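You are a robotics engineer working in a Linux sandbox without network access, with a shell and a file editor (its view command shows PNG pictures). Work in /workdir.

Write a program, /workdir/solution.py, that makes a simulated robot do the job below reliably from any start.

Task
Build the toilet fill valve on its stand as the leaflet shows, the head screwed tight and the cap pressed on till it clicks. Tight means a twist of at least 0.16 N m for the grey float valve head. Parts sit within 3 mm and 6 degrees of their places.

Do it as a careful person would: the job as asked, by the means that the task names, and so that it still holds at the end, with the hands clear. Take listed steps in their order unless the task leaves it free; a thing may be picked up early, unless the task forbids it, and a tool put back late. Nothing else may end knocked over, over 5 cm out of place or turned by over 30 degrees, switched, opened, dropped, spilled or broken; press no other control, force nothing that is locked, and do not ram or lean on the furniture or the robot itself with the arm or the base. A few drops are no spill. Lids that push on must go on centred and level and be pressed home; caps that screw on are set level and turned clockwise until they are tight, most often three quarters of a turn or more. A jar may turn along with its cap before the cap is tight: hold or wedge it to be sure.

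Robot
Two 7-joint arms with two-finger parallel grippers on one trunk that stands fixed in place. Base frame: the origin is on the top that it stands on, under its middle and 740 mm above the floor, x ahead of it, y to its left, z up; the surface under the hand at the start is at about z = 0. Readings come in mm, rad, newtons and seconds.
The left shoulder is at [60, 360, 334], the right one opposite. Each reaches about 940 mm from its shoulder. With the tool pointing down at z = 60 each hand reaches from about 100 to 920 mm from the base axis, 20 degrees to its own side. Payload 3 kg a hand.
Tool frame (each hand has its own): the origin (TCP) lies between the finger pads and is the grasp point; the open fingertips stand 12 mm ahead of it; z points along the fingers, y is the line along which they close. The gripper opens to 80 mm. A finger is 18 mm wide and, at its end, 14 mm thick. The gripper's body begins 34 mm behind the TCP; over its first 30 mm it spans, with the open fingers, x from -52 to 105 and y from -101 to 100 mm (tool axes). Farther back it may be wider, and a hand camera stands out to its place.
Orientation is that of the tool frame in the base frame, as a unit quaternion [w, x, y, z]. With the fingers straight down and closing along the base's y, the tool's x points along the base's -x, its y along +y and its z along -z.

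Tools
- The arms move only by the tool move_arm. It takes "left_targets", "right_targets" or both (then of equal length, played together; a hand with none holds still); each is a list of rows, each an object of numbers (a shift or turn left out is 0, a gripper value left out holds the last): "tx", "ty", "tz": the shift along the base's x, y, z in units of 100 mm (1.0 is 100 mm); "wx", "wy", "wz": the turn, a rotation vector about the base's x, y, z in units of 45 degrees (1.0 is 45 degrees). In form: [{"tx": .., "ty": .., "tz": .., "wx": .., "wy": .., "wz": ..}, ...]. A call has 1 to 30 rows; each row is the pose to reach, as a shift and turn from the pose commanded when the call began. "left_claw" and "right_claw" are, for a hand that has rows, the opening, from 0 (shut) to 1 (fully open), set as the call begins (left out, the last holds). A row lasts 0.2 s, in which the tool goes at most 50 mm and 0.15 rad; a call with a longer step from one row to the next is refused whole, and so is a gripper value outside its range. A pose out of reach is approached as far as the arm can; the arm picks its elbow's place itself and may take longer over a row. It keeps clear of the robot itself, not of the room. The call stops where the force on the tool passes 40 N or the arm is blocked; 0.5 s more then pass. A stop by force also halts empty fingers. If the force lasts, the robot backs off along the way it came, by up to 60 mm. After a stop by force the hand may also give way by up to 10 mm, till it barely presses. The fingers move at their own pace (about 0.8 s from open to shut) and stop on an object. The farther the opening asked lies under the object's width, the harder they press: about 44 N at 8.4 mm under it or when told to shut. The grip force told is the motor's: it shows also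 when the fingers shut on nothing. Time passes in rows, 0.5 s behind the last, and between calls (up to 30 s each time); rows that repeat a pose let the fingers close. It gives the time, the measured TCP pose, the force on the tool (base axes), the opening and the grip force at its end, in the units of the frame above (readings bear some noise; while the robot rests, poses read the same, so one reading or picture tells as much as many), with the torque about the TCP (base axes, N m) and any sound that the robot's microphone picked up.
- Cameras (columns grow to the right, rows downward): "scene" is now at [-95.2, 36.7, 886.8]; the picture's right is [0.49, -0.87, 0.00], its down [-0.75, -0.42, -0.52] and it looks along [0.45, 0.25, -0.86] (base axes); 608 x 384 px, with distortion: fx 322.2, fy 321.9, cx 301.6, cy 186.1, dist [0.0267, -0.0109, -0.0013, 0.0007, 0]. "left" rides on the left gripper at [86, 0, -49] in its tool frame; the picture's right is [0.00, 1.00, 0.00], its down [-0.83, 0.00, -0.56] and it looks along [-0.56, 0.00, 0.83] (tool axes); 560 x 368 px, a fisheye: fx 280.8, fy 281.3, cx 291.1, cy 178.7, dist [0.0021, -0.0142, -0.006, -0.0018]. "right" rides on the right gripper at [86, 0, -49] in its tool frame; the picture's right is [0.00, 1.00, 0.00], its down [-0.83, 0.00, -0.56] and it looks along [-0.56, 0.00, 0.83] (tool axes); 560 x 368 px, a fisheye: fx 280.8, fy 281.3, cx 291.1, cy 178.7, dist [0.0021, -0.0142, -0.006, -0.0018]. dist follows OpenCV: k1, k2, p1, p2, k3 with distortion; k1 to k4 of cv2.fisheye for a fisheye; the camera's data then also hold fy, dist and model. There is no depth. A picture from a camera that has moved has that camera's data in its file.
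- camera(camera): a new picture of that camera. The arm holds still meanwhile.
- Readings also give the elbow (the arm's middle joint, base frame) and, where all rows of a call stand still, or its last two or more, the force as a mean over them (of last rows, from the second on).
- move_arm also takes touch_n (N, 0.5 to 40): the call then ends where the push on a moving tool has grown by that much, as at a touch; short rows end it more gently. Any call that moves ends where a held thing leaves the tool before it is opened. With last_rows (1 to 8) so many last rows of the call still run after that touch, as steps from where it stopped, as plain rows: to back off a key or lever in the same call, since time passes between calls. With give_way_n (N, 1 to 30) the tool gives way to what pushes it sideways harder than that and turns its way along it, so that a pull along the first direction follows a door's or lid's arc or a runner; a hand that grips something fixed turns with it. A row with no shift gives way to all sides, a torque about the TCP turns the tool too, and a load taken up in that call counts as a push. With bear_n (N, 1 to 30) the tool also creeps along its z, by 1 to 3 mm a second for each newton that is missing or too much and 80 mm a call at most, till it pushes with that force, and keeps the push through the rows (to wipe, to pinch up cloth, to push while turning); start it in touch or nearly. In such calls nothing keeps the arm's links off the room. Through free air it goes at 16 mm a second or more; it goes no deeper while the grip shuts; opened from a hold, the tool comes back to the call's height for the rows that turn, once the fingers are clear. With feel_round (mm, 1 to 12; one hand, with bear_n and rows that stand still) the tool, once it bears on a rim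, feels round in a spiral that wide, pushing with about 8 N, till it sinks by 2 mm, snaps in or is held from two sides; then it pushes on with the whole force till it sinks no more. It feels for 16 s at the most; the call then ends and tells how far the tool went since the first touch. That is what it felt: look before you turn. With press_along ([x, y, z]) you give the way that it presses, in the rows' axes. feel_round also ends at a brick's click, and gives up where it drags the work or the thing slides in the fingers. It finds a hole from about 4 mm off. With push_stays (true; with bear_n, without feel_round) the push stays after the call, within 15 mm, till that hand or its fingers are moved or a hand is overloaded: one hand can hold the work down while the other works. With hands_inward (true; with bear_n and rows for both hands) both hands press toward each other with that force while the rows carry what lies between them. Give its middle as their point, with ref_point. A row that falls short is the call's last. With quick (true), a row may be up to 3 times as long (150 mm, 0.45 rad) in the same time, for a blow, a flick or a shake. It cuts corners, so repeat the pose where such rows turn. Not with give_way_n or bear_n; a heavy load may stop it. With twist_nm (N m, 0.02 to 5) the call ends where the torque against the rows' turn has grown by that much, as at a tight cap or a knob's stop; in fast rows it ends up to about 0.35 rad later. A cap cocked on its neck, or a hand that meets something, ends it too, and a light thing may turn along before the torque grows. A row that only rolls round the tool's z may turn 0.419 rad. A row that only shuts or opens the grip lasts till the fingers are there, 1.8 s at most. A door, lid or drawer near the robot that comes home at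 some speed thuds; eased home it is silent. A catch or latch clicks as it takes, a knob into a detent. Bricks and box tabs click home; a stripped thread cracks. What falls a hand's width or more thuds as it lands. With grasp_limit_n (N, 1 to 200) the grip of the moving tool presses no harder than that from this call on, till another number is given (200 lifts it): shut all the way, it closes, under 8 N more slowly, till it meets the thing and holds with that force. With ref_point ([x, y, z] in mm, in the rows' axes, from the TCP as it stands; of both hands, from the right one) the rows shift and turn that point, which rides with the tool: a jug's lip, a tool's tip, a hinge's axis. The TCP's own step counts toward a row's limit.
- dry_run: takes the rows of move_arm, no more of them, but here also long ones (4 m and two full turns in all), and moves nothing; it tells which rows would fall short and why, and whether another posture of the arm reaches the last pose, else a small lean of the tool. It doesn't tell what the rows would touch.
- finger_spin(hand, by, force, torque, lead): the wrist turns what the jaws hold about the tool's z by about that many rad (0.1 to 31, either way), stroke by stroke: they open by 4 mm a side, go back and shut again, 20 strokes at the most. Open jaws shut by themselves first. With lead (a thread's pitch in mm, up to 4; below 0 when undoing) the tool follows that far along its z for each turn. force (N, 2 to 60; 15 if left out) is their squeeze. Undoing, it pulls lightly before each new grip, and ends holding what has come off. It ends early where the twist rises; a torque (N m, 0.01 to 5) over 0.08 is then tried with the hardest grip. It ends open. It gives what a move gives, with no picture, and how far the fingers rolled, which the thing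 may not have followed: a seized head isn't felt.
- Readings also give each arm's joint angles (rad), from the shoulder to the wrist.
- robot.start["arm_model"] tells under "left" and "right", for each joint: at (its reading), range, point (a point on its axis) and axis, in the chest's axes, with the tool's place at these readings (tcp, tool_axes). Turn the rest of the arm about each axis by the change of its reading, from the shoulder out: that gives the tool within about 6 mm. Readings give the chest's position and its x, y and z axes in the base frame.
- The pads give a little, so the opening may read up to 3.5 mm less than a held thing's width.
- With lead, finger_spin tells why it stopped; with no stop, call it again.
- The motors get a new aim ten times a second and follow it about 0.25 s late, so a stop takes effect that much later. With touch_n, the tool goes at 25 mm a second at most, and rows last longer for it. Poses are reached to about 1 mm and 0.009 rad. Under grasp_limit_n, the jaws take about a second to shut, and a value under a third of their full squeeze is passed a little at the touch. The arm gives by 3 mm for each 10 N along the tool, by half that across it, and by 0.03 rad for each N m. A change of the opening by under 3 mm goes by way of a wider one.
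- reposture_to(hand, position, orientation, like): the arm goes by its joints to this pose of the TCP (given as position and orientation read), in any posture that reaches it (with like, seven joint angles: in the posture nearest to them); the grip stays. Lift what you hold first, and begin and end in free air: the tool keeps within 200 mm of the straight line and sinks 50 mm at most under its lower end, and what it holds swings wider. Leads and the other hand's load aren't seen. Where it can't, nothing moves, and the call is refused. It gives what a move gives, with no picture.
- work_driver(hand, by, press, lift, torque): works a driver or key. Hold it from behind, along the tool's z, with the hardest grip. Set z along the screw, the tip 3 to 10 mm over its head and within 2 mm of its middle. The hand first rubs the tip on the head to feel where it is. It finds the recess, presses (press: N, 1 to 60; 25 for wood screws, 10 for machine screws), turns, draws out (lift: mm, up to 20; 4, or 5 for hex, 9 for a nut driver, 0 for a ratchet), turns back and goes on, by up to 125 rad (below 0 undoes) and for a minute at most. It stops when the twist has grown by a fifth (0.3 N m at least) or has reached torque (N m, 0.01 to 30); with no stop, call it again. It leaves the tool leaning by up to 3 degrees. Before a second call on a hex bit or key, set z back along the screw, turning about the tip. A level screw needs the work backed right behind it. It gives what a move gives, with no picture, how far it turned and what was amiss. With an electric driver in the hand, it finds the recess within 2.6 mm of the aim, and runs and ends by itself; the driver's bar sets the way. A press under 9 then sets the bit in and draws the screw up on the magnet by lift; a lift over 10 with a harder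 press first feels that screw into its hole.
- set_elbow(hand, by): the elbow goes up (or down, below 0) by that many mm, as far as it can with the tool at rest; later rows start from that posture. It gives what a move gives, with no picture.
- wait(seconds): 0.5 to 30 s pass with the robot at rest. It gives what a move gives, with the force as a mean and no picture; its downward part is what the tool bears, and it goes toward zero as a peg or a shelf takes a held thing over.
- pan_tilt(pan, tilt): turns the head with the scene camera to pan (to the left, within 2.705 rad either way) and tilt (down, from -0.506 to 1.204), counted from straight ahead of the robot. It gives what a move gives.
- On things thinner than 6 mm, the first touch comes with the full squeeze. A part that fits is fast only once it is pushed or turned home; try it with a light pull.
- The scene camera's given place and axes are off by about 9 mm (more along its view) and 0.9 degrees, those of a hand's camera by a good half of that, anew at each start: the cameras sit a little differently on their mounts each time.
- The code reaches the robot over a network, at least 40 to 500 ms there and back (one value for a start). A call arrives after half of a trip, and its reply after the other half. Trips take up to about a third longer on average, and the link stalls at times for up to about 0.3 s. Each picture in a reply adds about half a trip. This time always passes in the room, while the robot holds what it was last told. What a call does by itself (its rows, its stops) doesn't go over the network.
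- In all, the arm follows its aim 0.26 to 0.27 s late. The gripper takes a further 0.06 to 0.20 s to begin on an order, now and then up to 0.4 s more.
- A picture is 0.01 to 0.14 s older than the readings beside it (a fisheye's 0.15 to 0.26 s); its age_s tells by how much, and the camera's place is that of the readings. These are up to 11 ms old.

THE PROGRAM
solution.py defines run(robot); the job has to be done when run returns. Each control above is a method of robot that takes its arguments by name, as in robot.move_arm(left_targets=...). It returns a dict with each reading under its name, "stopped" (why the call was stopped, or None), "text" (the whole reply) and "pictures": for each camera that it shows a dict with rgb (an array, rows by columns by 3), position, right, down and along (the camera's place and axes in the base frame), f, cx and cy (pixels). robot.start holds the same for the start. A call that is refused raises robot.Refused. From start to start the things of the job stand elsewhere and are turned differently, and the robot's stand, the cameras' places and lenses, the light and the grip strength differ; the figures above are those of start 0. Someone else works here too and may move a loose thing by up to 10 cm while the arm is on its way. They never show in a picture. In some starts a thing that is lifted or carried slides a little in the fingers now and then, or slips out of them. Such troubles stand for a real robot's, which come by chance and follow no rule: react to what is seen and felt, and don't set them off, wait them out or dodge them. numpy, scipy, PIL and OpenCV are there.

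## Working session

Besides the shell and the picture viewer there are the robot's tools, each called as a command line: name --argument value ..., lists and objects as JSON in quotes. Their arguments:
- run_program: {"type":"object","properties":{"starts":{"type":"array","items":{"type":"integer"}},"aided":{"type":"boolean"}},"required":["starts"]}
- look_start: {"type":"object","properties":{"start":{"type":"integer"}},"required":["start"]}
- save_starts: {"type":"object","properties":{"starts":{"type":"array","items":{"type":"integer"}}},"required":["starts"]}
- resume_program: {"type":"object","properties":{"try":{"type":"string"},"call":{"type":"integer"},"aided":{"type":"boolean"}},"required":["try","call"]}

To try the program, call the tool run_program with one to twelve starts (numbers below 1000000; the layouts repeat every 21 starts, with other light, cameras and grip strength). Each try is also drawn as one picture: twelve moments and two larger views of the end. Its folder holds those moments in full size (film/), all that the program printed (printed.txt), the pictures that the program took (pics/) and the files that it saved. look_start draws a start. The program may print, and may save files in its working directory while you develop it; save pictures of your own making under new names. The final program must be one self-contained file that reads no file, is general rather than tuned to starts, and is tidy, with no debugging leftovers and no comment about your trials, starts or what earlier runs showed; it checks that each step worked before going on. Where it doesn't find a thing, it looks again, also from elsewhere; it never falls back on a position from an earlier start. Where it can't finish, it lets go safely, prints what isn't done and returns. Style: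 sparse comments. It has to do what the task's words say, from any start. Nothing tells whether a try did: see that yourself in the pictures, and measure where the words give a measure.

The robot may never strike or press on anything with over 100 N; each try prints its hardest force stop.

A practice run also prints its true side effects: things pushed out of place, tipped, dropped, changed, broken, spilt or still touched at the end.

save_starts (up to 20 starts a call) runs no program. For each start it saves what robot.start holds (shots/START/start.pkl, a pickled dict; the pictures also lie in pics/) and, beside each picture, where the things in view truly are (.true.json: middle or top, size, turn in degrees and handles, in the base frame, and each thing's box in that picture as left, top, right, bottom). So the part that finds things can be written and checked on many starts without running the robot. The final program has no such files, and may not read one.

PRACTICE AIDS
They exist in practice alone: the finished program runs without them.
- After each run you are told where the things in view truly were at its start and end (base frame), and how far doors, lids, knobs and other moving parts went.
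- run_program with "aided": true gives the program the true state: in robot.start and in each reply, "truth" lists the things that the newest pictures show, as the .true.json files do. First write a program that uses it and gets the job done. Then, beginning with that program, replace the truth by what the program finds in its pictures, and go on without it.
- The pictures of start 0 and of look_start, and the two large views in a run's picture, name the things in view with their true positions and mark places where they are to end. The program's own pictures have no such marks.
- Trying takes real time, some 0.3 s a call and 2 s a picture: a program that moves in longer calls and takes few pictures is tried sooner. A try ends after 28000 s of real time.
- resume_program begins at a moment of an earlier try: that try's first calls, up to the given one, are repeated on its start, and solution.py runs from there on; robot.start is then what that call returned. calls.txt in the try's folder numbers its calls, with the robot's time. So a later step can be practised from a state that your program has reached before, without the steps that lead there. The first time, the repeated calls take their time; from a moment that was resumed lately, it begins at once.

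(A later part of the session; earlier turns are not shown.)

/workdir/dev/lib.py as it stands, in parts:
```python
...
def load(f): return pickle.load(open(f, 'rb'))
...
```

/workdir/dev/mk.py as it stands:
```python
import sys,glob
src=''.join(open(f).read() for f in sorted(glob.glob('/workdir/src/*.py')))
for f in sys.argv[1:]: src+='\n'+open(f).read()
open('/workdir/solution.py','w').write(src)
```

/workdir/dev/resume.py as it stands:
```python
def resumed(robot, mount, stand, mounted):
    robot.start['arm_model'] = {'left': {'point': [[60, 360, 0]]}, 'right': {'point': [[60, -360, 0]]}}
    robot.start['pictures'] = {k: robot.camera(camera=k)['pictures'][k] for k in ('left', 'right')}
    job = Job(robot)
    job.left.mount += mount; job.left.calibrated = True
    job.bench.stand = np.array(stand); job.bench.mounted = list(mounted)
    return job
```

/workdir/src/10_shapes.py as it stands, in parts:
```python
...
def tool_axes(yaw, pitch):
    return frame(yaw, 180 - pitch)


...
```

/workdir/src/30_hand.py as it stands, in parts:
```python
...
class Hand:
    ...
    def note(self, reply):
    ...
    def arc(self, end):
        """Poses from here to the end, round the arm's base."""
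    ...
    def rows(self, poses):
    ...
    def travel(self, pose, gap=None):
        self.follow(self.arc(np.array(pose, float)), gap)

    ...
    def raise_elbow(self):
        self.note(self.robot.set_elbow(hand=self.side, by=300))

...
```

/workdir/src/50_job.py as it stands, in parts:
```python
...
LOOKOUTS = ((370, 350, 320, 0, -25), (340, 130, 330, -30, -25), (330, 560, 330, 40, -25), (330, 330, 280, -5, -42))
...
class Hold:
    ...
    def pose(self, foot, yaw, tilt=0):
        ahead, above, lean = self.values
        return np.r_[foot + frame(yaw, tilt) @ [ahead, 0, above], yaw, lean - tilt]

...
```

run_program --starts '[0,1,4,6,8,11,12,13,15,16,18,19]' --aided true

```text
start 0: the program ran to its end; ended at 448 s after 236 calls; force stops 0; side effects: none; picture: runs/023_start0/film.png
truly, at the start (base frame, mm): yellow lock ring middle [370.0, 202.0, 7.0], turned -88.0 degrees; black float middle [386.0, 328.0, 22.0], turned -78.0 degrees; red diaphragm middle [232.0, 364.0, 10.0], turned -82.0 degrees; grey float valve head middle [405.0, 415.0, 19.0], turned -89.0 degrees; teal top cap middle [396.0, 496.0, 14.0], turned -81.0 degrees; fill valve leaflet middle [558.0, 307.0, 133.0], turned -89.0 degrees; mixer lever middle [249.0, -137.0, 128.0], turned -35.0 degrees; chrome dome middle [268.0, -110.0, 100.0], turned -35.0 degrees; mixer leaflet middle [547.0, -240.0, 133.0], turned -90.0 degrees
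truly, at the end (base frame, mm): yellow lock ring middle [143.0, 48.0, 7.0], turned -41.0 degrees; black float middle [449.0, 555.0, 27.0], turned 48.0 degrees; red diaphragm middle [387.0, 329.0, 10.0], turned 40.0 degrees; grey float valve head middle [289.0, 425.0, 19.0], turned 172.0 degrees; teal top cap middle [324.0, 501.0, 14.0], turned -73.0 degrees; fill valve leaflet middle [558.0, 307.0, 133.0], turned -90.0 degrees; mixer lever middle [249.0, -137.0, 128.0], turned -35.0 degrees; chrome dome middle [268.0, -110.0, 100.0], turned -35.0 degrees; mixer leaflet middle [547.0, -240.0, 133.0], turned -90.0 degrees; new cartridge middle [357.0, -246.0, 33.0], turned -35.0 degrees; scrap tray middle [318.0, -365.0, 13.0], turned -90.0 degrees
[75s p12] landed float ([449.0, 555.0, 27.0], 90) 140.23 [150s p22] landed top cap ([324.0, 501.0, 14.0], 0) 0.3 [243s p32] landed valve head ([345.0, 365.0, 19.0], 0) 5.12 [326s p42] landed lock ring ([143.0, 48.0, 7.0], 0) 28.94 [423s p52] landed diaphragm ([387.0, 329.0, 10.0], 0) 31.14

start 1: the program ran to its end; ended at 330 s after 228 calls; force stops 0; side effects: none; picture: runs/023_start1/film.png
truly, at the start (base frame, mm): yellow lock ring middle [278.0, 323.0, 7.0], turned -95.0 degrees; black float middle [406.0, 278.0, 22.0], turned -103.0 degrees; red diaphragm middle [204.0, 274.0, 10.0], turned -65.0 degrees; grey float valve head middle [383.0, 367.0, 19.0], turned -71.0 degrees; teal top cap middle [296.0, 497.0, 14.0], turned -51.0 degrees; fill valve leaflet middle [565.0, 338.0, 133.0], turned -94.0 degrees; mixer leaflet middle [547.0, -240.0, 133.0], turned -90.0 degrees
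truly, at the end (base frame, mm): yellow lock ring middle [120.0, 79.0, 7.0], turned -67.0 degrees; black float middle [407.0, 289.0, 22.0], turned -105.0 degrees; red diaphragm middle [316.0, 341.0, 10.0], turned -112.0 degrees; grey float valve head middle [454.0, 397.0, 25.0], turned -138.0 degrees; teal top cap middle [296.0, 497.0, 14.0], turned -51.0 degrees; fill valve leaflet middle [565.0, 338.0, 133.0], turned -94.0 degrees; mixer lever middle [249.0, -137.0, 128.0], turned -35.0 degrees; chrome dome middle [268.0, -110.0, 100.0], turned -35.0 degrees; mixer leaflet middle [547.0, -240.0, 133.0], turned -90.0 degrees; new cartridge middle [357.0, -246.0, 33.0], turned -35.0 degrees; scrap tray middle [318.0, -365.0, 13.0], turned -90.0 degrees
[55s p12] landed float ([407.0, 289.0, 22.0], 0) 11.3 [106s p20] landed top cap ([296.0, 497.0, 14.0], 0) 2.0 68s p30] landed valve head ([454.0, 397.0, 25.0], 154) 74.64 [218s p37] landed lock ring ([120.0, 79.0, 7.0], 0) 38.87 [302s p47] landed diaphragm ([316.0, 341.0, 10.0], 0) 32.39

start 4: the program ran to its end; ended at 433 s after 261 calls; force stops 0; side effects: none; picture: runs/023_start4/film.png
truly, at the start (base frame, mm): yellow lock ring middle [200.0, 282.0, 7.0], turned -81.0 degrees; black float middle [371.0, 252.0, 22.0], turned -82.0 degrees; red diaphragm middle [403.0, 354.0, 10.0], turned -52.0 degrees; grey float valve head middle [396.0, 441.0, 19.0], turned -105.0 degrees; teal top cap middle [276.0, 512.0, 14.0], turned -118.0 degrees; fill valve leaflet middle [559.0, 334.0, 133.0], turned -85.0 degrees; mixer lever middle [249.0, -137.0, 128.0], turned -35.0 degrees; chrome dome middle [268.0, -110.0, 100.0], turned -35.0 degrees; mixer leaflet middle [547.0, -240.0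, 133.0], turned -90.0 degrees
truly, at the end (base frame, mm): yellow lock ring middle [270.0, 303.0, 7.0], turned -61.0 degrees; black float middle [331.0, -14.0, 22.0], turned -166.0 degrees; red diaphragm middle [335.0, 318.0, 10.0], turned 143.0 degrees; grey float valve head middle [180.0, 63.0, 19.0], turned 78.0 degrees; teal top cap middle [313.0, 455.0, 14.0], turned -115.0 degrees; fill valve leaflet middle [559.0, 334.0, 133.0], turned -85.0 degrees; mixer lever middle [249.0, -137.0, 128.0], turned -35.0 degrees; chrome dome middle [268.0, -110.0, 100.0], turned -35.0 degrees; mixer leaflet middle [547.0, -240.0, 133.0], turned -90.0 degrees; new cartridge middle [357.0, -246.0, 33.0], turned -35.0 degrees; scrap tray middle [318.0, -365.0, 13.0], turned -90.0 degrees
[72s p12] landed float ([331.0, -14.0, 22.0], 180) 137.98 [157s p22] landed top cap ([313.0, 455.0, 14.0], 0) 94.82 [237s p32] landed valve head ([180.0, 63.0, 19.0], 0) 10.92 [322s p42] landed lock ring ([270.0, 303.0, 7.0], 0) 76.23 01s p52] landed diaphragm ([335.0, 318.0, 10.0], 122) 249.09

start 6: the program ran to its end; ended at 235 s after 156 calls; force stops 0; side effects: fv cap on the floor; picture: runs/023_start6/film.png
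truly, at the start (base frame, mm): yellow lock ring middle [302.0, 289.0, 7.0], turned -64.0 degrees; black float middle [386.0, 320.0, 22.0], turned -102.0 degrees; red diaphragm middle [192.0, 304.0, 10.0], turned -112.0 degrees; grey float valve head middle [398.0, 403.0, 19.0], turned -90.0 degrees; teal top cap middle [324.0, 483.0, 14.0], turned -110.0 degrees; fill valve leaflet middle [547.0, 383.0, 133.0], turned -86.0 degrees; mixer leaflet middle [547.0, -240.0, 133.0], turned -90.0 degrees; mixer lever middle [249.0, -137.0, 128.0], turned -35.0 degrees; chrome dome middle [268.0, -110.0, 100.0], turned -35.0 degrees
truly, at the end (base frame, mm): yellow lock ring middle [259.0, 330.0, 7.0], turned -68.0 degrees; black float middle [391.0, 306.0, 22.0], turned -105.0 degrees; red diaphragm middle [192.0, 304.0, 10.0], turned -112.0 degrees; grey float valve head middle [412.0, 382.0, 21.0], turned -117.0 degrees; fill valve leaflet middle [547.0, 383.0, 133.0], turned -86.0 degrees; mixer lever middle [249.0, -137.0, 128.0], turned -35.0 degrees; chrome dome middle [268.0, -110.0, 100.0], turned -35.0 degrees; mixer leaflet middle [547.0, -240.0, 133.0], turned -90.0 degrees; new cartridge middle [357.0, -246.0, 33.0], turned -35.0 degrees; scrap tray middle [318.0, -365.0, 13.0], turned -90.0 degrees
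[62s p12] landed float ([391.0, 308.0, 22.0], 0) 12.27 27s p22] landed top cap ([208.0, 332.0, -726.0], 180) 196.57 176s p31] landed valve head ([412.0, 382.0, 21.0], 67) 23.67 [225s p38] landed lock ring ([259.0, 330.0, 7.0], 0) 59.7

start 8: the program ran to its end; ended at 149 s after 99 calls; force stops 0; side effects: none; picture: runs/023_start8/film.png
truly, at the start (base frame, mm): yellow lock ring middle [302.0, 297.0, 7.0], turned -57.0 degrees; black float middle [393.0, 220.0, 22.0], turned -92.0 degrees; red diaphragm middle [250.0, 359.0, 10.0], turned -91.0 degrees; grey float valve head middle [380.0, 384.0, 19.0], turned -72.0 degrees; teal top cap middle [378.0, 509.0, 14.0], turned -107.0 degrees; fill valve leaflet middle [559.0, 379.0, 133.0], turned -85.0 degrees; mixer leaflet middle [547.0, -240.0, 133.0], turned -90.0 degrees; mixer lever middle [249.0, -137.0, 128.0], turned -35.0 degrees; chrome dome middle [268.0, -110.0, 100.0], turned -35.0 degrees
truly, at the end (base frame, mm): yellow lock ring middle [302.0, 297.0, 7.0], turned -57.0 degrees; black float middle [398.0, 251.0, 22.0], turned -92.0 degrees; red diaphragm middle [250.0, 359.0, 10.0], turned -91.0 degrees; grey float valve head middle [380.0, 384.0, 19.0], turned -72.0 degrees; teal top cap middle [380.0, 512.0, 14.0], turned -115.0 degrees; fill valve leaflet middle [559.0, 379.0, 133.0], turned -85.0 degrees; mixer lever middle [249.0, -137.0, 128.0], turned -35.0 degrees; chrome dome middle [268.0, -110.0, 100.0], turned -35.0 degrees; mixer leaflet middle [547.0, -240.0, 133.0], turned -90.0 degrees; new cartridge middle [357.0, -246.0, 33.0], turned -35.0 degrees; scrap tray middle [318.0, -365.0, 13.0], turned -90.0 degrees
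[58s p12] landed float ([398.0, 251.0, 22.0], 0) 31.19 [116s p22] landed top cap ([380.0, 512.0, 14.0], 0) 1.22 CRASH Traceback (most recent call last): File "solution.py", line 1268, in run try: experiment(robot) ~~~~~~~~~~^^^^^^^ File "solution.py", line 1252, in experiment ok(); views.append(_state['n']); tp = true_place(part) or tp ~~~~~~~~~~~^^^^^^^^^^^^^^^^^ File "solution.py", line 534, in travel self.follow(self.arc(np.array(pose, float)), gap) ~~~~~~~~~~~^^^^^^^^^^^^^^^^^^^^^^^^^^^^^^^^

start 11: the program ran to its end; ended at 393 s after 248 calls; force stops 0; side effects: none; picture: runs/023_start11/film.png
truly, at the start (base frame, mm): yellow lock ring middle [300.0, 288.0, 7.0], turned -62.0 degrees; black float middle [427.0, 333.0, 22.0], turned -108.0 degrees; red diaphragm middle [227.0, 320.0, 10.0], turned -81.0 degrees; grey float valve head middle [427.0, 437.0, 19.0], turned -72.0 degrees; teal top cap middle [239.0, 510.0, 14.0], turned -87.0 degrees; fill valve leaflet middle [582.0, 344.0, 133.0], turned -90.0 degrees; mixer leaflet middle [547.0, -240.0, 133.0], turned -90.0 degrees; mixer lever middle [249.0, -137.0, 128.0], turned -35.0 degrees; chrome dome middle [268.0, -110.0, 100.0], turned -35.0 degrees
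truly, at the end (base frame, mm): yellow lock ring middle [170.0, 62.0, 7.0], turned -86.0 degrees; black float middle [419.0, -51.0, 22.0], turned -102.0 degrees; red diaphragm middle [244.0, 577.0, 10.0], turned -49.0 degrees; grey float valve head middle [381.0, 402.0, 21.0], turned -178.0 degrees; teal top cap middle [307.0, 503.0, 14.0], turned -97.0 degrees; mixer lever middle [249.0, -137.0, 128.0], turned -35.0 degrees; chrome dome middle [268.0, -110.0, 100.0], turned -35.0 degrees; mixer leaflet middle [547.0, -240.0, 133.0], turned -90.0 degrees; new cartridge middle [357.0, -246.0, 33.0], turned -35.0 degrees; fill valve leaflet middle [582.0, 344.0, 133.0], turned -90.0 degrees; scrap tray middle [318.0, -365.0, 13.0], turned -90.0 degrees
[66s p12] landed float ([419.0, -51.0, 22.0], 0) 222.66 [139s p22] landed top cap ([307.0, 503.0, 14.0], 0) 0.22 206s p32] landed valve head ([381.0, 402.0, 21.0], 67) 41.93 [284s p42] landed lock ring ([170.0, 62.0, 7.0], 0) 1.21 [366s p52] landed diaphragm ([244.0, 577.0, 10.0], 0) 0.32

start 12: the program ran to its end; ended at 352 s after 227 calls; force stops 0; side effects: none; picture: runs/023_start12/film.png
truly, at the start (base frame, mm): yellow lock ring middle [199.0, 221.0, 7.0], turned -117.0 degrees; black float middle [396.0, 253.0, 22.0], turned -125.0 degrees; red diaphragm middle [279.0, 298.0, 10.0], turned -96.0 degrees; grey float valve head middle [385.0, 415.0, 19.0], turned -79.0 degrees; teal top cap middle [236.0, 508.0, 14.0], turned -71.0 degrees; fill valve leaflet middle [562.0, 301.0, 133.0], turned -86.0 degrees; mixer leaflet middle [547.0, -240.0, 133.0], turned -90.0 degrees; mixer lever middle [249.0, -137.0, 128.0], turned -35.0 degrees; chrome dome middle [268.0, -110.0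, 100.0], turned -35.0 degrees
truly, at the end (base frame, mm): yellow lock ring middle [169.0, 59.0, 7.0], turned -141.0 degrees; black float middle [314.0, -44.0, 27.0], turned -149.0 degrees; red diaphragm middle [381.0, 361.0, 10.0], turned -100.0 degrees; grey float valve head middle [334.0, 450.0, 21.0], turned -170.0 degrees; teal top cap middle [233.0, 504.0, 14.0], turned -71.0 degrees; fill valve leaflet middle [562.0, 301.0, 133.0], turned -86.0 degrees; mixer lever middle [249.0, -137.0, 128.0], turned -35.0 degrees; chrome dome middle [268.0, -110.0, 100.0], turned -35.0 degrees; mixer leaflet middle [547.0, -240.0, 133.0], turned -90.0 degrees; new cartridge middle [357.0, -246.0, 33.0], turned -35.0 degrees; scrap tray middle [318.0, -365.0, 13.0], turned -90.0 degrees
[63s p12] landed float ([314.0, -44.0, 27.0], 90) 148.02 [129s p22] landed top cap ([233.0, 504.0, 14.0], 0) 59.03 190s p32] landed valve head ([334.0, 450.0, 21.0], 67) 41.05 [263s p42] landed lock ring ([169.0, 59.0, 7.0], 0) 0.36 [334s p52] landed diaphragm ([381.0, 361.0, 10.0], 0) 1.66

start 13: the program ran to its end; ended at 448 s after 246 calls; force stops 0; side effects: none; picture: runs/023_start13/film.png
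truly, at the start (base frame, mm): yellow lock ring middle [371.0, 252.0, 7.0], turned -87.0 degrees; black float middle [377.0, 336.0, 22.0], turned -93.0 degrees; red diaphragm middle [308.0, 382.0, 10.0], turned -120.0 degrees; grey float valve head middle [380.0, 455.0, 19.0], turned -91.0 degrees; teal top cap middle [231.0, 359.0, 14.0], turned -76.0 degrees; fill valve leaflet middle [541.0, 336.0, 133.0], turned -92.0 degrees; mixer leaflet middle [547.0, -240.0, 133.0], turned -90.0 degrees; mixer lever middle [249.0, -137.0, 128.0], turned -35.0 degrees; chrome dome middle [268.0, -110.0, 100.0], turned -35.0 degrees
truly, at the end (base frame, mm): yellow lock ring middle [305.0, 564.0, 7.0], turned -27.0 degrees; black float middle [128.0, 534.0, 22.0], turned -87.0 degrees; red diaphragm middle [344.0, 364.0, 10.0], turned -124.0 degrees; grey float valve head middle [251.0, 98.0, 19.0], turned 150.0 degrees; teal top cap middle [336.0, 462.0, 14.0], turned 133.0 degrees; fill valve leaflet middle [541.0, 336.0, 133.0], turned -92.0 degrees; mixer lever middle [249.0, -137.0, 128.0], turned -35.0 degrees; chrome dome middle [268.0, -110.0, 100.0], turned -35.0 degrees; mixer leaflet middle [547.0, -240.0, 133.0], turned -90.0 degrees; new cartridge middle [357.0, -246.0, 33.0], turned -35.0 degrees; scrap tray middle [318.0, -365.0, 13.0], turned -90.0 degrees
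[76s p12] landed float ([128.0, 534.0, 22.0], 0) 239.93 [155s p22] landed top cap ([336.0, 462.0, 14.0], 180) 97.64 241s p32] landed valve head ([251.0, 98.0, 19.0], 180) 91.91 [329s p42] landed lock ring ([305.0, 564.0, 7.0], 0) 0.73 [423s p52] landed diaphragm ([344.0, 364.0, 10.0], 0) 2.31

start 15: the program ran to its end; ended at 323 s after 220 calls; force stops 0; side effects: fv float on the floor; picture: runs/023_start15/film.png
truly, at the start (base frame, mm): yellow lock ring middle [253.0, 296.0, 7.0], turned -88.0 degrees; black float middle [374.0, 298.0, 22.0], turned -90.0 degrees; red diaphragm middle [312.0, 280.0, 10.0], turned -84.0 degrees; grey float valve head middle [366.0, 381.0, 19.0], turned -69.0 degrees; teal top cap middle [217.0, 379.0, 14.0], turned -120.0 degrees; fill valve leaflet middle [535.0, 391.0, 133.0], turned -93.0 degrees; mixer leaflet middle [547.0, -240.0, 133.0], turned -90.0 degrees; chrome dome middle [268.0, -110.0, 100.0], turned -35.0 degrees; mixer lever middle [249.0, -137.0, 128.0], turned -35.0 degrees
truly, at the end (base frame, mm): yellow lock ring middle [342.0, 411.0, 7.0], turned -45.0 degrees; red diaphragm middle [243.0, 580.0, 10.0], turned -51.0 degrees; grey float valve head middle [188.0, 66.0, 19.0], turned 117.0 degrees; teal top cap middle [306.0, 504.0, 14.0], turned 172.0 degrees; mixer lever middle [249.0, -137.0, 128.0], turned -35.0 degrees; chrome dome middle [268.0, -110.0, 100.0], turned -35.0 degrees; fill valve leaflet middle [536.0, 391.0, 133.0], turned -93.0 degrees; mixer leaflet middle [547.0, -240.0, 133.0], turned -90.0 degrees; new cartridge middle [357.0, -246.0, 33.0], turned -35.0 degrees; scrap tray middle [318.0, -365.0, 13.0], turned -90.0 degrees
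[59s p12] landed float ([668.0, 242.0, -713.0], 90) 343.57 [98s p19] landed top cap ([306.0, 504.0, 14.0], 0) 1.08 [163s p29] landed valve head ([188.0, 66.0, 19.0], 0) 19.27 [235s p39] landed lock ring ([342.0, 411.0, 7.0], 0) 0.8 [299s p49] landed diaphragm ([243.0, 580.0, 10.0], 0) 0.91

start 16: the program ran to its end; ended at 402 s after 239 calls; force stops 0; side effects: none; picture: runs/023_start16/film.png
truly, at the start (base frame, mm): yellow lock ring middle [201.0, 184.0, 7.0], turned -68.0 degrees; black float middle [377.0, 259.0, 22.0], turned -91.0 degrees; red diaphragm middle [286.0, 434.0, 10.0], turned -88.0 degrees; grey float valve head middle [372.0, 356.0, 19.0], turned -94.0 degrees; teal top cap middle [311.0, 516.0, 14.0], turned -61.0 degrees; fill valve leaflet middle [552.0, 331.0, 133.0], turned -97.0 degrees; mixer leaflet middle [547.0, -240.0, 133.0], turned -90.0 degrees; mixer lever middle [249.0, -137.0, 128.0], turned -35.0 degrees; chrome dome middle [268.0, -110.0, 100.0], turned -35.0 degrees
truly, at the end (base frame, mm): yellow lock ring middle [344.0, 358.0, 7.0], turned -31.0 degrees; black float middle [276.0, 62.0, 22.0], turned -128.0 degrees; red diaphragm middle [363.0, 468.0, 10.0], turned -85.0 degrees; grey float valve head middle [181.0, 100.0, 19.0], turned 106.0 degrees; teal top cap middle [280.0, 539.0, 14.0], turned -53.0 degrees; fill valve leaflet middle [552.0, 331.0, 133.0], turned -97.0 degrees; mixer lever middle [249.0, -137.0, 128.0], turned -35.0 degrees; chrome dome middle [268.0, -110.0, 100.0], turned -35.0 degrees; mixer leaflet middle [547.0, -240.0, 133.0], turned -90.0 degrees; new cartridge middle [357.0, -246.0, 33.0], turned -35.0 degrees; scrap tray middle [318.0, -365.0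, 13.0], turned -90.0 degrees
[71s p12] landed float ([276.0, 62.0, 22.0], 0) 43.51 [140s p22] landed top cap ([280.0, 539.0, 14.0], 0) 5.13 [222s p32] landed valve head ([181.0, 100.0, 19.0], 0) 25.3 [304s p42] landed lock ring ([344.0, 358.0, 7.0], 0) 0.5 [380s p52] landed diaphragm ([363.0, 468.0, 10.0], 0) 2.08

start 18: the program ran to its end; ended at 359 s after 236 calls; force stops 0; side effects: none; picture: runs/023_start18/film.png
truly, at the start (base frame, mm): yellow lock ring middle [195.0, 240.0, 7.0], turned -62.0 degrees; black float middle [370.0, 286.0, 22.0], turned -99.0 degrees; red diaphragm middle [269.0, 416.0, 10.0], turned -73.0 degrees; grey float valve head middle [371.0, 384.0, 19.0], turned -96.0 degrees; teal top cap middle [218.0, 516.0, 14.0], turned -81.0 degrees; fill valve leaflet middle [539.0, 378.0, 133.0], turned -88.0 degrees; mixer lever middle [249.0, -137.0, 128.0], turned -35.0 degrees; chrome dome middle [268.0, -110.0, 100.0], turned -35.0 degrees; mixer leaflet middle [547.0, -240.0, 133.0], turned -90.0 degrees
truly, at the end (base frame, mm): yellow lock ring middle [341.0, 338.0, 7.0], turned 36.0 degrees; black float middle [412.0, 459.0, 22.0], turned -81.0 degrees; red diaphragm middle [426.0, 375.0, 10.0], turned 17.0 degrees; grey float valve head middle [233.0, 85.0, 19.0], turned -57.0 degrees; teal top cap middle [300.0, 548.0, 14.0], turned -78.0 degrees; fill valve leaflet middle [539.0, 378.0, 133.0], turned -88.0 degrees; mixer lever middle [249.0, -137.0, 128.0], turned -35.0 degrees; chrome dome middle [268.0, -110.0, 100.0], turned -35.0 degrees; mixer leaflet middle [547.0, -240.0, 133.0], turned -90.0 degrees; new cartridge middle [357.0, -246.0, 33.0], turned -35.0 degrees; scrap tray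 middle [318.0, -365.0, 13.0], turned -90.0 degrees
[66s p12] landed float ([412.0, 459.0, 22.0], 0) 44.56 [119s p21] landed top cap ([300.0, 548.0, 14.0], 0) 87.69 189s p31] landed valve head ([233.0, 85.0, 19.0], 180) 68.44 [270s p41] landed lock ring ([343.0, 342.0, 7.0], 0) 18.7 [340s p51] landed diaphragm ([426.0, 375.0, 10.0], 0) 127.58

start 19: the program ran to its end; ended at 360 s after 232 calls; force stops 0; side effects: none; picture: runs/023_start19/film.png
truly, at the start (base frame, mm): yellow lock ring middle [285.0, 312.0, 7.0], turned -116.0 degrees; black float middle [376.0, 296.0, 22.0], turned -103.0 degrees; red diaphragm middle [222.0, 333.0, 10.0], turned -107.0 degrees; grey float valve head middle [380.0, 385.0, 19.0], turned -104.0 degrees; teal top cap middle [341.0, 501.0, 14.0], turned -84.0 degrees; fill valve leaflet middle [541.0, 343.0, 133.0], turned -95.0 degrees; mixer lever middle [249.0, -137.0, 128.0], turned -35.0 degrees; chrome dome middle [268.0, -110.0, 100.0], turned -35.0 degrees; mixer leaflet middle [547.0, -240.0, 133.0], turned -90.0 degrees
truly, at the end (base frame, mm): yellow lock ring middle [171.0, 59.0, 7.0], turned -174.0 degrees; black float middle [340.0, 25.0, 22.0], turned -138.0 degrees; red diaphragm middle [208.0, 574.0, 10.0], turned -41.0 degrees; grey float valve head middle [337.0, 427.0, 19.0], turned 172.0 degrees; teal top cap middle [337.0, 520.0, 14.0], turned -82.0 degrees; mixer lever middle [249.0, -137.0, 128.0], turned -35.0 degrees; chrome dome middle [268.0, -110.0, 100.0], turned -35.0 degrees; mixer leaflet middle [547.0, -240.0, 133.0], turned -90.0 degrees; new cartridge middle [357.0, -246.0, 33.0], turned -35.0 degrees; scrap tray middle [318.0, -365.0, 13.0], turned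 -90.0 degrees; fill valve leaflet middle [541.0, 343.0, 133.0], turned -95.0 degrees
[60s p12] landed float ([340.0, 25.0, 22.0], 180) 115.69 [125s p22] landed top cap ([337.0, 520.0, 14.0], 0) 0.2 [190s p32] landed valve head ([337.0, 427.0, 19.0], 0) 18.64 [261s p42] landed lock ring ([171.0, 59.0, 7.0], 0) 0.58 336s p52] landed diaphragm ([208.0, 574.0, 10.0], 122) 35.74
```

```bash
cd /workdir && for s in 0 1 4 6 8 11 12 13 15 16 18 19; do echo "== $s"; grep -E "trouble|drop |landed|no way|SOUND" runs/023_start$s/log.txt | grep -A3 -E "trouble|no way" | grep -vE "^--| drop " | cut -c1-150; done; tail -5 runs/023_start8/log.txt | cut -c1-250; grep -B3 -A3 "landed top cap" runs/023_start6/log.txt | cut -c1-200
```

```text
== 0
[57s p8] trouble the left arm stopped on its way (out of reach)
[59s p8] SOUND heard: thud
[75s p12] landed float ([449.0, 555.0, 27.0], 90) 140.23
[133s p18] trouble the left arm stopped on its way (out of reach)
[134s p18] SOUND heard: thud
[150s p22] landed top cap ([324.0, 501.0, 14.0], 0) 0.3
== 1
[42s p8] trouble the float slipped out of the fingers
[55s p12] landed float ([407.0, 289.0, 22.0], 0) 11.3
[93s p16] trouble the left arm stopped on its way (out of reach)
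[106s p20] landed top cap ([296.0, 497.0, 14.0], 0) 2.0
[155s p26] trouble the left arm stopped on its way (out of reach)
[157s p26] SOUND heard: thud
[168s p30] landed valve head ([454.0, 397.0, 25.0], 154) 74.64
[290s p43] trouble the diaphragm slipped out of the fingers
[302s p47] landed diaphragm ([316.0, 341.0, 10.0], 0) 32.39
[309s p47] trouble the left arm stopped on its way (out of reach)
== 4
[55s p8] trouble the left arm stopped on its way (out of reach)
[57s p8] SOUND heard: thud
[72s p12] landed float ([331.0, -14.0, 22.0], 180) 137.98
[306s p38] trouble the lock ring slipped out of the fingers
[322s p42] landed lock ring ([270.0, 303.0, 7.0], 0) 76.23
[383s p48] SOUND heard: thud
== 6
[47s p8] trouble the float slipped out of the fingers
[62s p12] landed float ([391.0, 308.0, 22.0], 0) 12.27
[112s p18] SOUND heard: thud
[162s p27] trouble the valve head slipped out of the fingers
[176s p31] landed valve head ([412.0, 382.0, 21.0], 67) 23.67
[208s p34] trouble the lock ring was not gripped as planned
[225s p38] landed lock ring ([259.0, 330.0, 7.0], 0) 59.7
[229s p38] trouble the left arm stopped on its way (out of reach)
[235s p39] no way diaphragm
== 8
[44s p8] trouble the float slipped out of the fingers
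[58s p12] landed float ([398.0, 251.0, 22.0], 0) 31.19
[102s p18] SOUND heard: thud
[102s p18] trouble the top cap slipped out of the fingers
[116s p22] landed top cap ([380.0, 512.0, 14.0], 0) 1.22
[145s p25] trouble the left arm stopped on its way (out of reach)
== 11
[50s p8] trouble the float slipped out of the fingers
[66s p12] landed float ([419.0, -51.0, 22.0], 0) 222.66
[124s p18] SOUND heard: thud
== 12
[49s p8] trouble the left arm stopped on its way (out of reach)
[50s p8] SOUND heard: thud
[63s p12] landed float ([314.0, -44.0, 27.0], 90) 148.02
== 13
[58s p8] trouble the left arm stopped on its way (out of reach)
[60s p8] SOUND heard: thud
[76s p12] landed float ([128.0, 534.0, 22.0], 0) 239.93
[86s p13] trouble the left arm stopped on its way (out of reach)
[136s p18] SOUND heard: thud
[155s p22] landed top cap ([336.0, 462.0, 14.0], 180) 97.64
== 15
[46s p8] trouble the left arm stopped on its way (out of reach)
[48s p8] SOUND heard: thud
[50s p8] SOUND heard: thud, thud
[59s p12] landed float ([668.0, 242.0, -713.0], 90) 343.57
== 16
[55s p8] trouble the left arm stopped on its way (out of reach)
[56s p8] SOUND heard: thud
[71s p12] landed float ([276.0, 62.0, 22.0], 0) 43.51
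== 18
[52s p8] trouble the left arm stopped on its way (out of reach)
[53s p8] SOUND heard: thud
[66s p12] landed float ([412.0, 459.0, 22.0], 0) 44.56
[102s p17] trouble the top cap was not gripped as planned
[119s p21] landed top cap ([300.0, 548.0, 14.0], 0) 87.69
[172s p27] SOUND heard: thud
== 19
[46s p8] trouble the left arm stopped on its way (out of reach)
[48s p8] SOUND heard: thud
[60s p12] landed float ([340.0, 25.0, 22.0], 180) 115.69
    ~~~~~~~~~~~^^^^^^^^^^^^^^^^^^^^^^^^^^^^^^^^^^^^^^
  File "solution.py", line 524, in follow
    raise Trouble(f"the {self.side} arm stopped on its way ({self.stopped or 'out of reach'})")
<run_path>.Trouble: the left arm stopped on its way (out of reach)

[101s p18] in hand [-0.95  0.5  -0.34] 0.73 0.95 42.9 (array([0.2, 0.2, 0.3]), 0)
[110s p18] drop top cap [306.7  502.   151.8  -59.86 -34.92]
[112s p18] SOUND heard: thud
[127s p22] landed top cap ([208.0, 332.0, -726.0], 180) 196.57
[127s p22] plan left [208.   332.    30.    22.71 -47.  ] 42.8 10 0
[135s p23] plan left [208.  332.   30.   33.4 -47. ] 42.8 16 0
[145s p25] survey ('lock ring', [302.6, 288.2], 0, 0.62) ('float', [391.6, 307.2], 0, 0.51) ('diaphragm', [192.3, 303.4], 0, 0.84) ('valve head', [398.2, 402.8], 0, 0.44)
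```

```bash
cd /workdir && grep -v survey runs/023_start8/log.txt | sed -n '8,20p' | cut -c1-200; tail -12 runs/023_start8/calls.txt | cut -c1-330; grep -B4 "not gripped" runs/023_start{6,18}/log.txt | cut -c1-220; grep -B3 "309s" runs/023_start1/log.txt | cut -c1-200;  grep -B2 "86s p13" runs/023_start13/log.txt | cut -c1-200; grep -B6 "landed float" runs/023_start11/log.txt | cut -c1-200
```

```text
[58s p12] plan left [398.   251.    30.   -27.46 -16.  ] 53.4 16 0
[64s p13] plan left [398.   251.    30.    36.48 -16.  ] 53.4 16 0
[71s p14] plan left [398.  251.   30.    1.9  12. ] 53.4 16 0
[82s p16] plan left [377.64 509.18  19.    25.16   0.  ] 43 16 0
[91s p17] near [376.61 509.11] 0 0.65 1.0 [([378.0, 509.0, 14.0], 0)]
[98s p17] grip 43.1 [ 0.3 -0.2  0.1] [-0.01 -0.11  0.3 ] 0
[98s p18] in hand [-0.72  0.13 -0.46] 0.57 0.6 43.1 (array([0.3, 0. , 0.3]), 0)
[102s p18] SOUND heard: thud
[102s p18] trouble the top cap slipped out of the fingers
[116s p22] landed top cap ([380.0, 512.0, 14.0], 0) 1.22
[116s p22] plan left [380.   512.    30.    56.41  12.  ] 42.8 16 0
[125s p23] plan left [380.  512.   30.   33.4 -16. ] 42.8 16 0
[131s p24] plan left [ 380.    512.     30.   -134.35  -32.  ] 42.8 16 0
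88 129.0 s camera
89 131.2 s move_arm
90 131.4 s dry_run
91 136.9 s move_arm
92 137.7 s move_arm
93 139.6 s move_arm
94 139.7 s camera
95 141.9 s move_arm
96 145.4 s move_arm
97 146.9 s move_arm
98 147.9 s move_arm
99 148.8 s move_arm
runs/023_start6/log.txt-[186s p33] survey ('lock ring', [302.5, 288.6], 0, 0.65) ('float', [391.2, 305.9], 0, 0.5) ('diaphragm', [192.6, 303.9], 0, 0.87) ('valve head', [412.9, 381.7], 64, 0.47)
runs/023_start6/log.txt-[186s p33] plan left [302.5  288.64  16.02 -91.4  -16.  ] 33 10 1
runs/023_start6/log.txt-[202s p34] near [303.35 287.39] 0 0.03 0.0 [([259.0, 330.0, 7.0], 0)]
runs/023_start6/log.txt-[208s p34] grip 0.0 [-0.4 -0.7  0. ] [-0.3   0.16 -0.12] 0
runs/023_start6/log.txt:[208s p34] trouble the lock ring was not gripped as planned
--
runs/023_start18/log.txt-[88s p16] survey ('lock ring', [196.1, 240.9], 0, 0.74) ('float', [411.8, 461.3], 0, 0.26) ('diaphragm', [269.3, 417.0], 0, 0.77) ('top cap', [217.9, 516.8], 0, 0.75) ('valve head', [371.4, 385.6
runs/023_start18/log.txt-[88s p16] plan left [217.92 516.79  20.14  44.79  -8.  ] 43 16 0
runs/023_start18/log.txt-[96s p17] near [213.78 514.55] 0 0.08 0.0 [([278.0, 543.0, 14.0], 0)]
runs/023_start18/log.txt-[102s p17] grip 0.2 [-0.5  0.2  1. ] [-0.02  0.41  0.56] 0
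runs/023_start18/log.txt:[102s p17] trouble the top cap was not gripped as planned
[290s p43] trouble the diaphragm slipped out of the fingers
[302s p47] landed diaphragm ([316.0, 341.0, 10.0], 0) 32.39
[302s p47] plan left [ 316.    341.     30.   -120.17   12.  ] 28.8 16 1
[309s p47] trouble the left arm stopped on its way (out of reach)
[76s p12] landed float ([128.0, 534.0, 22.0], 0) 239.93
[76s p12] plan left [128.  534.   30.   40.5 -16. ] 53.4 10 0
[86s p13] trouble the left arm stopped on its way (out of reach)
[30s p6] plan left [426.82 334.07  34.    -4.04   0.  ] 53 16 0
[35s p7] near [425.81 333.61] 0 0.56 0.51 [([427.0, 333.0, 22.0], 0)]
[43s p7] grip 53.4 [-0.4 -0.7 -0.1] [ 0.49 -0.11 -0.3 ] 0
[43s p8] in hand [-0.18 -0.27 -0.52] 0.45 0.39 53.4 (array([ 1.2,  0.4, -0.1]), 0)
[50s p8] SOUND heard: thud
[50s p8] trouble the float slipped out of the fingers
[66s p12] landed float ([419.0, -51.0, 22.0], 0) 222.66
```

```bash
cd /workdir && cat > dev/x_stuck.py <<'EOF'
def run(robot):
    job = resumed(robot, np.zeros(6), [288, 180, 0], [])
    h = job.left
    def show(tag, r=None):
        r = r or robot.wait(seconds=0.5)
        h.note(r); print(tag, h.pose.round(0), np.array(r['left_joint angles']), r['left_elbow'])
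    show('begin')
    poses = h.arc(np.array(LOOKOUTS[0], float))
    print(len(poses), robot.dry_run(left_targets=h.rows(poses[:30]))['text'][:900])
    try:
        h.travel(LOOKOUTS[0], gap=80)
    except Trouble as t:
        print(t, h.text[:300])
    show('after')
    poses = h.arc(np.array(LOOKOUTS[0], float))
    print(len(poses), robot.dry_run(left_targets=h.rows(poses[:30]))['text'][:900])
    q = np.roll(Rotation.from_matrix(tool_axes(0, -25)).as_quat(), 1)
    try:
        r = robot.reposture_to(hand='left', position=[370, 350, 320], orientation=q.tolist(), like=[0.049, -0.873, -0.44, 2.806, -0.361, 1.182, -0.105])
        show('reposture', r); print(r['text'][:200])
    except robot.Refused as e:
        print('refused', e)
    h.raise_elbow(); show('elbow')
EOF
python3 dev/mk.py dev/dbg.py dev/resume.py dev/x_stuck.py; python3 -c "
import pickle
s=pickle.load(open('/workdir/shots/0/start.pkl','rb')); m=s['arm_model']['left']; print(m['range']); print(m['at'])"
```

```text
[[-2.86234, 2.86234], [-1.72788, 1.72788], [-2.86234, 2.86234], [0.10472, 3.03687], [-2.86234, 2.86234], [-0.57596, 3.12414], [-3.64774, 2.07694]]
[0.048, -0.87319, -0.4407, 2.80701, -0.36111, 1.18194, -0.10385]
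```

resume_program --try "023_start8" --call 95

```text
start 8: the program ran to its end; ended at 153 s after 10 calls; force stops 0; side effects: none; picture: runs/024_start8/film.png
truly, at the start (base frame, mm): yellow lock ring middle [302.0, 297.0, 7.0], turned -57.0 degrees; black float middle [393.0, 220.0, 22.0], turned -92.0 degrees; red diaphragm middle [250.0, 359.0, 10.0], turned -91.0 degrees; grey float valve head middle [380.0, 384.0, 19.0], turned -72.0 degrees; teal top cap middle [378.0, 509.0, 14.0], turned -107.0 degrees; fill valve leaflet middle [559.0, 379.0, 133.0], turned -85.0 degrees; mixer leaflet middle [547.0, -240.0, 133.0], turned -90.0 degrees; mixer lever middle [249.0, -137.0, 128.0], turned -35.0 degrees; chrome dome middle [268.0, -110.0, 100.0], turned -35.0 degrees
truly, at the end (base frame, mm): yellow lock ring middle [302.0, 297.0, 7.0], turned -57.0 degrees; black float middle [410.0, 273.0, 27.0], turned -20.0 degrees; red diaphragm middle [250.0, 359.0, 10.0], turned -91.0 degrees; grey float valve head middle [380.0, 384.0, 19.0], turned -72.0 degrees; teal top cap middle [313.0, 552.0, 14.0], turned -113.0 degrees; fill valve leaflet middle [559.0, 379.0, 133.0], turned -85.0 degrees; mixer lever middle [249.0, -137.0, 128.0], turned -35.0 degrees; chrome dome middle [268.0, -110.0, 100.0], turned -35.0 degrees; mixer leaflet middle [547.0, -240.0, 133.0], turned -90.0 degrees; new cartridge middle [357.0, -246.0, 33.0], turned -35.0 degrees; scrap tray middle [318.0, -365.0, 13.0], turned -90.0 degrees
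begin [ 363.  491.  183. -135.  -32.] [-0.42 -0.42 -0.2   3.02 -1.68  0.17 -1.35] [1.0, 350.7, 652.4]
20 left hand would fall short: row 6, 7, 8, 9, 10, 11, 12, 13, 14, 15, 16, 17, 18, 19, 20 (row 6: joint 5, 6 at its end (1 is at the shoulder); short by 12.0 mm and 0.122 rad; another posture of the arm reaches the last pose)
the left arm stopped on its way (out of reach) time: 144.3
left_position: [368.3, 456.6, 216.6]
left_orientation: [-0.163, 0.745, 0.614, 0.204]
left_wrist_force: [0.6, 0.6, -0.4]
left_wrist_torque: [0.01, 0.01, 0.01]
left_finger_gap: 79.9
left_gripper_force: 0.0
left_joint angles: [-1.559, -0.66, 1.374, 2.519, -2.85, -0.572, 0.984]
left_elbow: [
after [ 368.  457.  217. -101.  -30.] [-1.56 -0.66  1.37  2.52 -2.85 -0.57  0.98] [139.2, 180.1, 594.3]
15 left hand would fall short: row 1, 2, 3, 4, 5, 6, 7, 8, 9, 10, 11, 12, 13, 14, 15 (row 1: joint 5, 6 at its end (1 is at the shoulder); short by 11.0 mm and 0.105 rad; another posture of the arm reaches the last pose)
reposture [370. 350. 320.  -0. -25.] [ 0.45 -0.48 -0.39  2.5  -0.12  1.52  0.17] [5.4, 420.9, 649.2]
time: 150.2
left_position: [369.6, 349.9, 320.0]
left_orientation: [-0.217, 0.001, 0.976, 0.0]
left_wrist_force: [0.4, -0.5, 0.1]
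left_wrist_torque: [-0.01, -0.02, 0.0]
left_finger_gap: 79.9
left_grip
elbow [370. 350. 320.  -0. -25.] [ 0.09 -0.44 -0.06  2.5  -0.01  1.51  0.04] [2.6, 368.5, 654.0]
```

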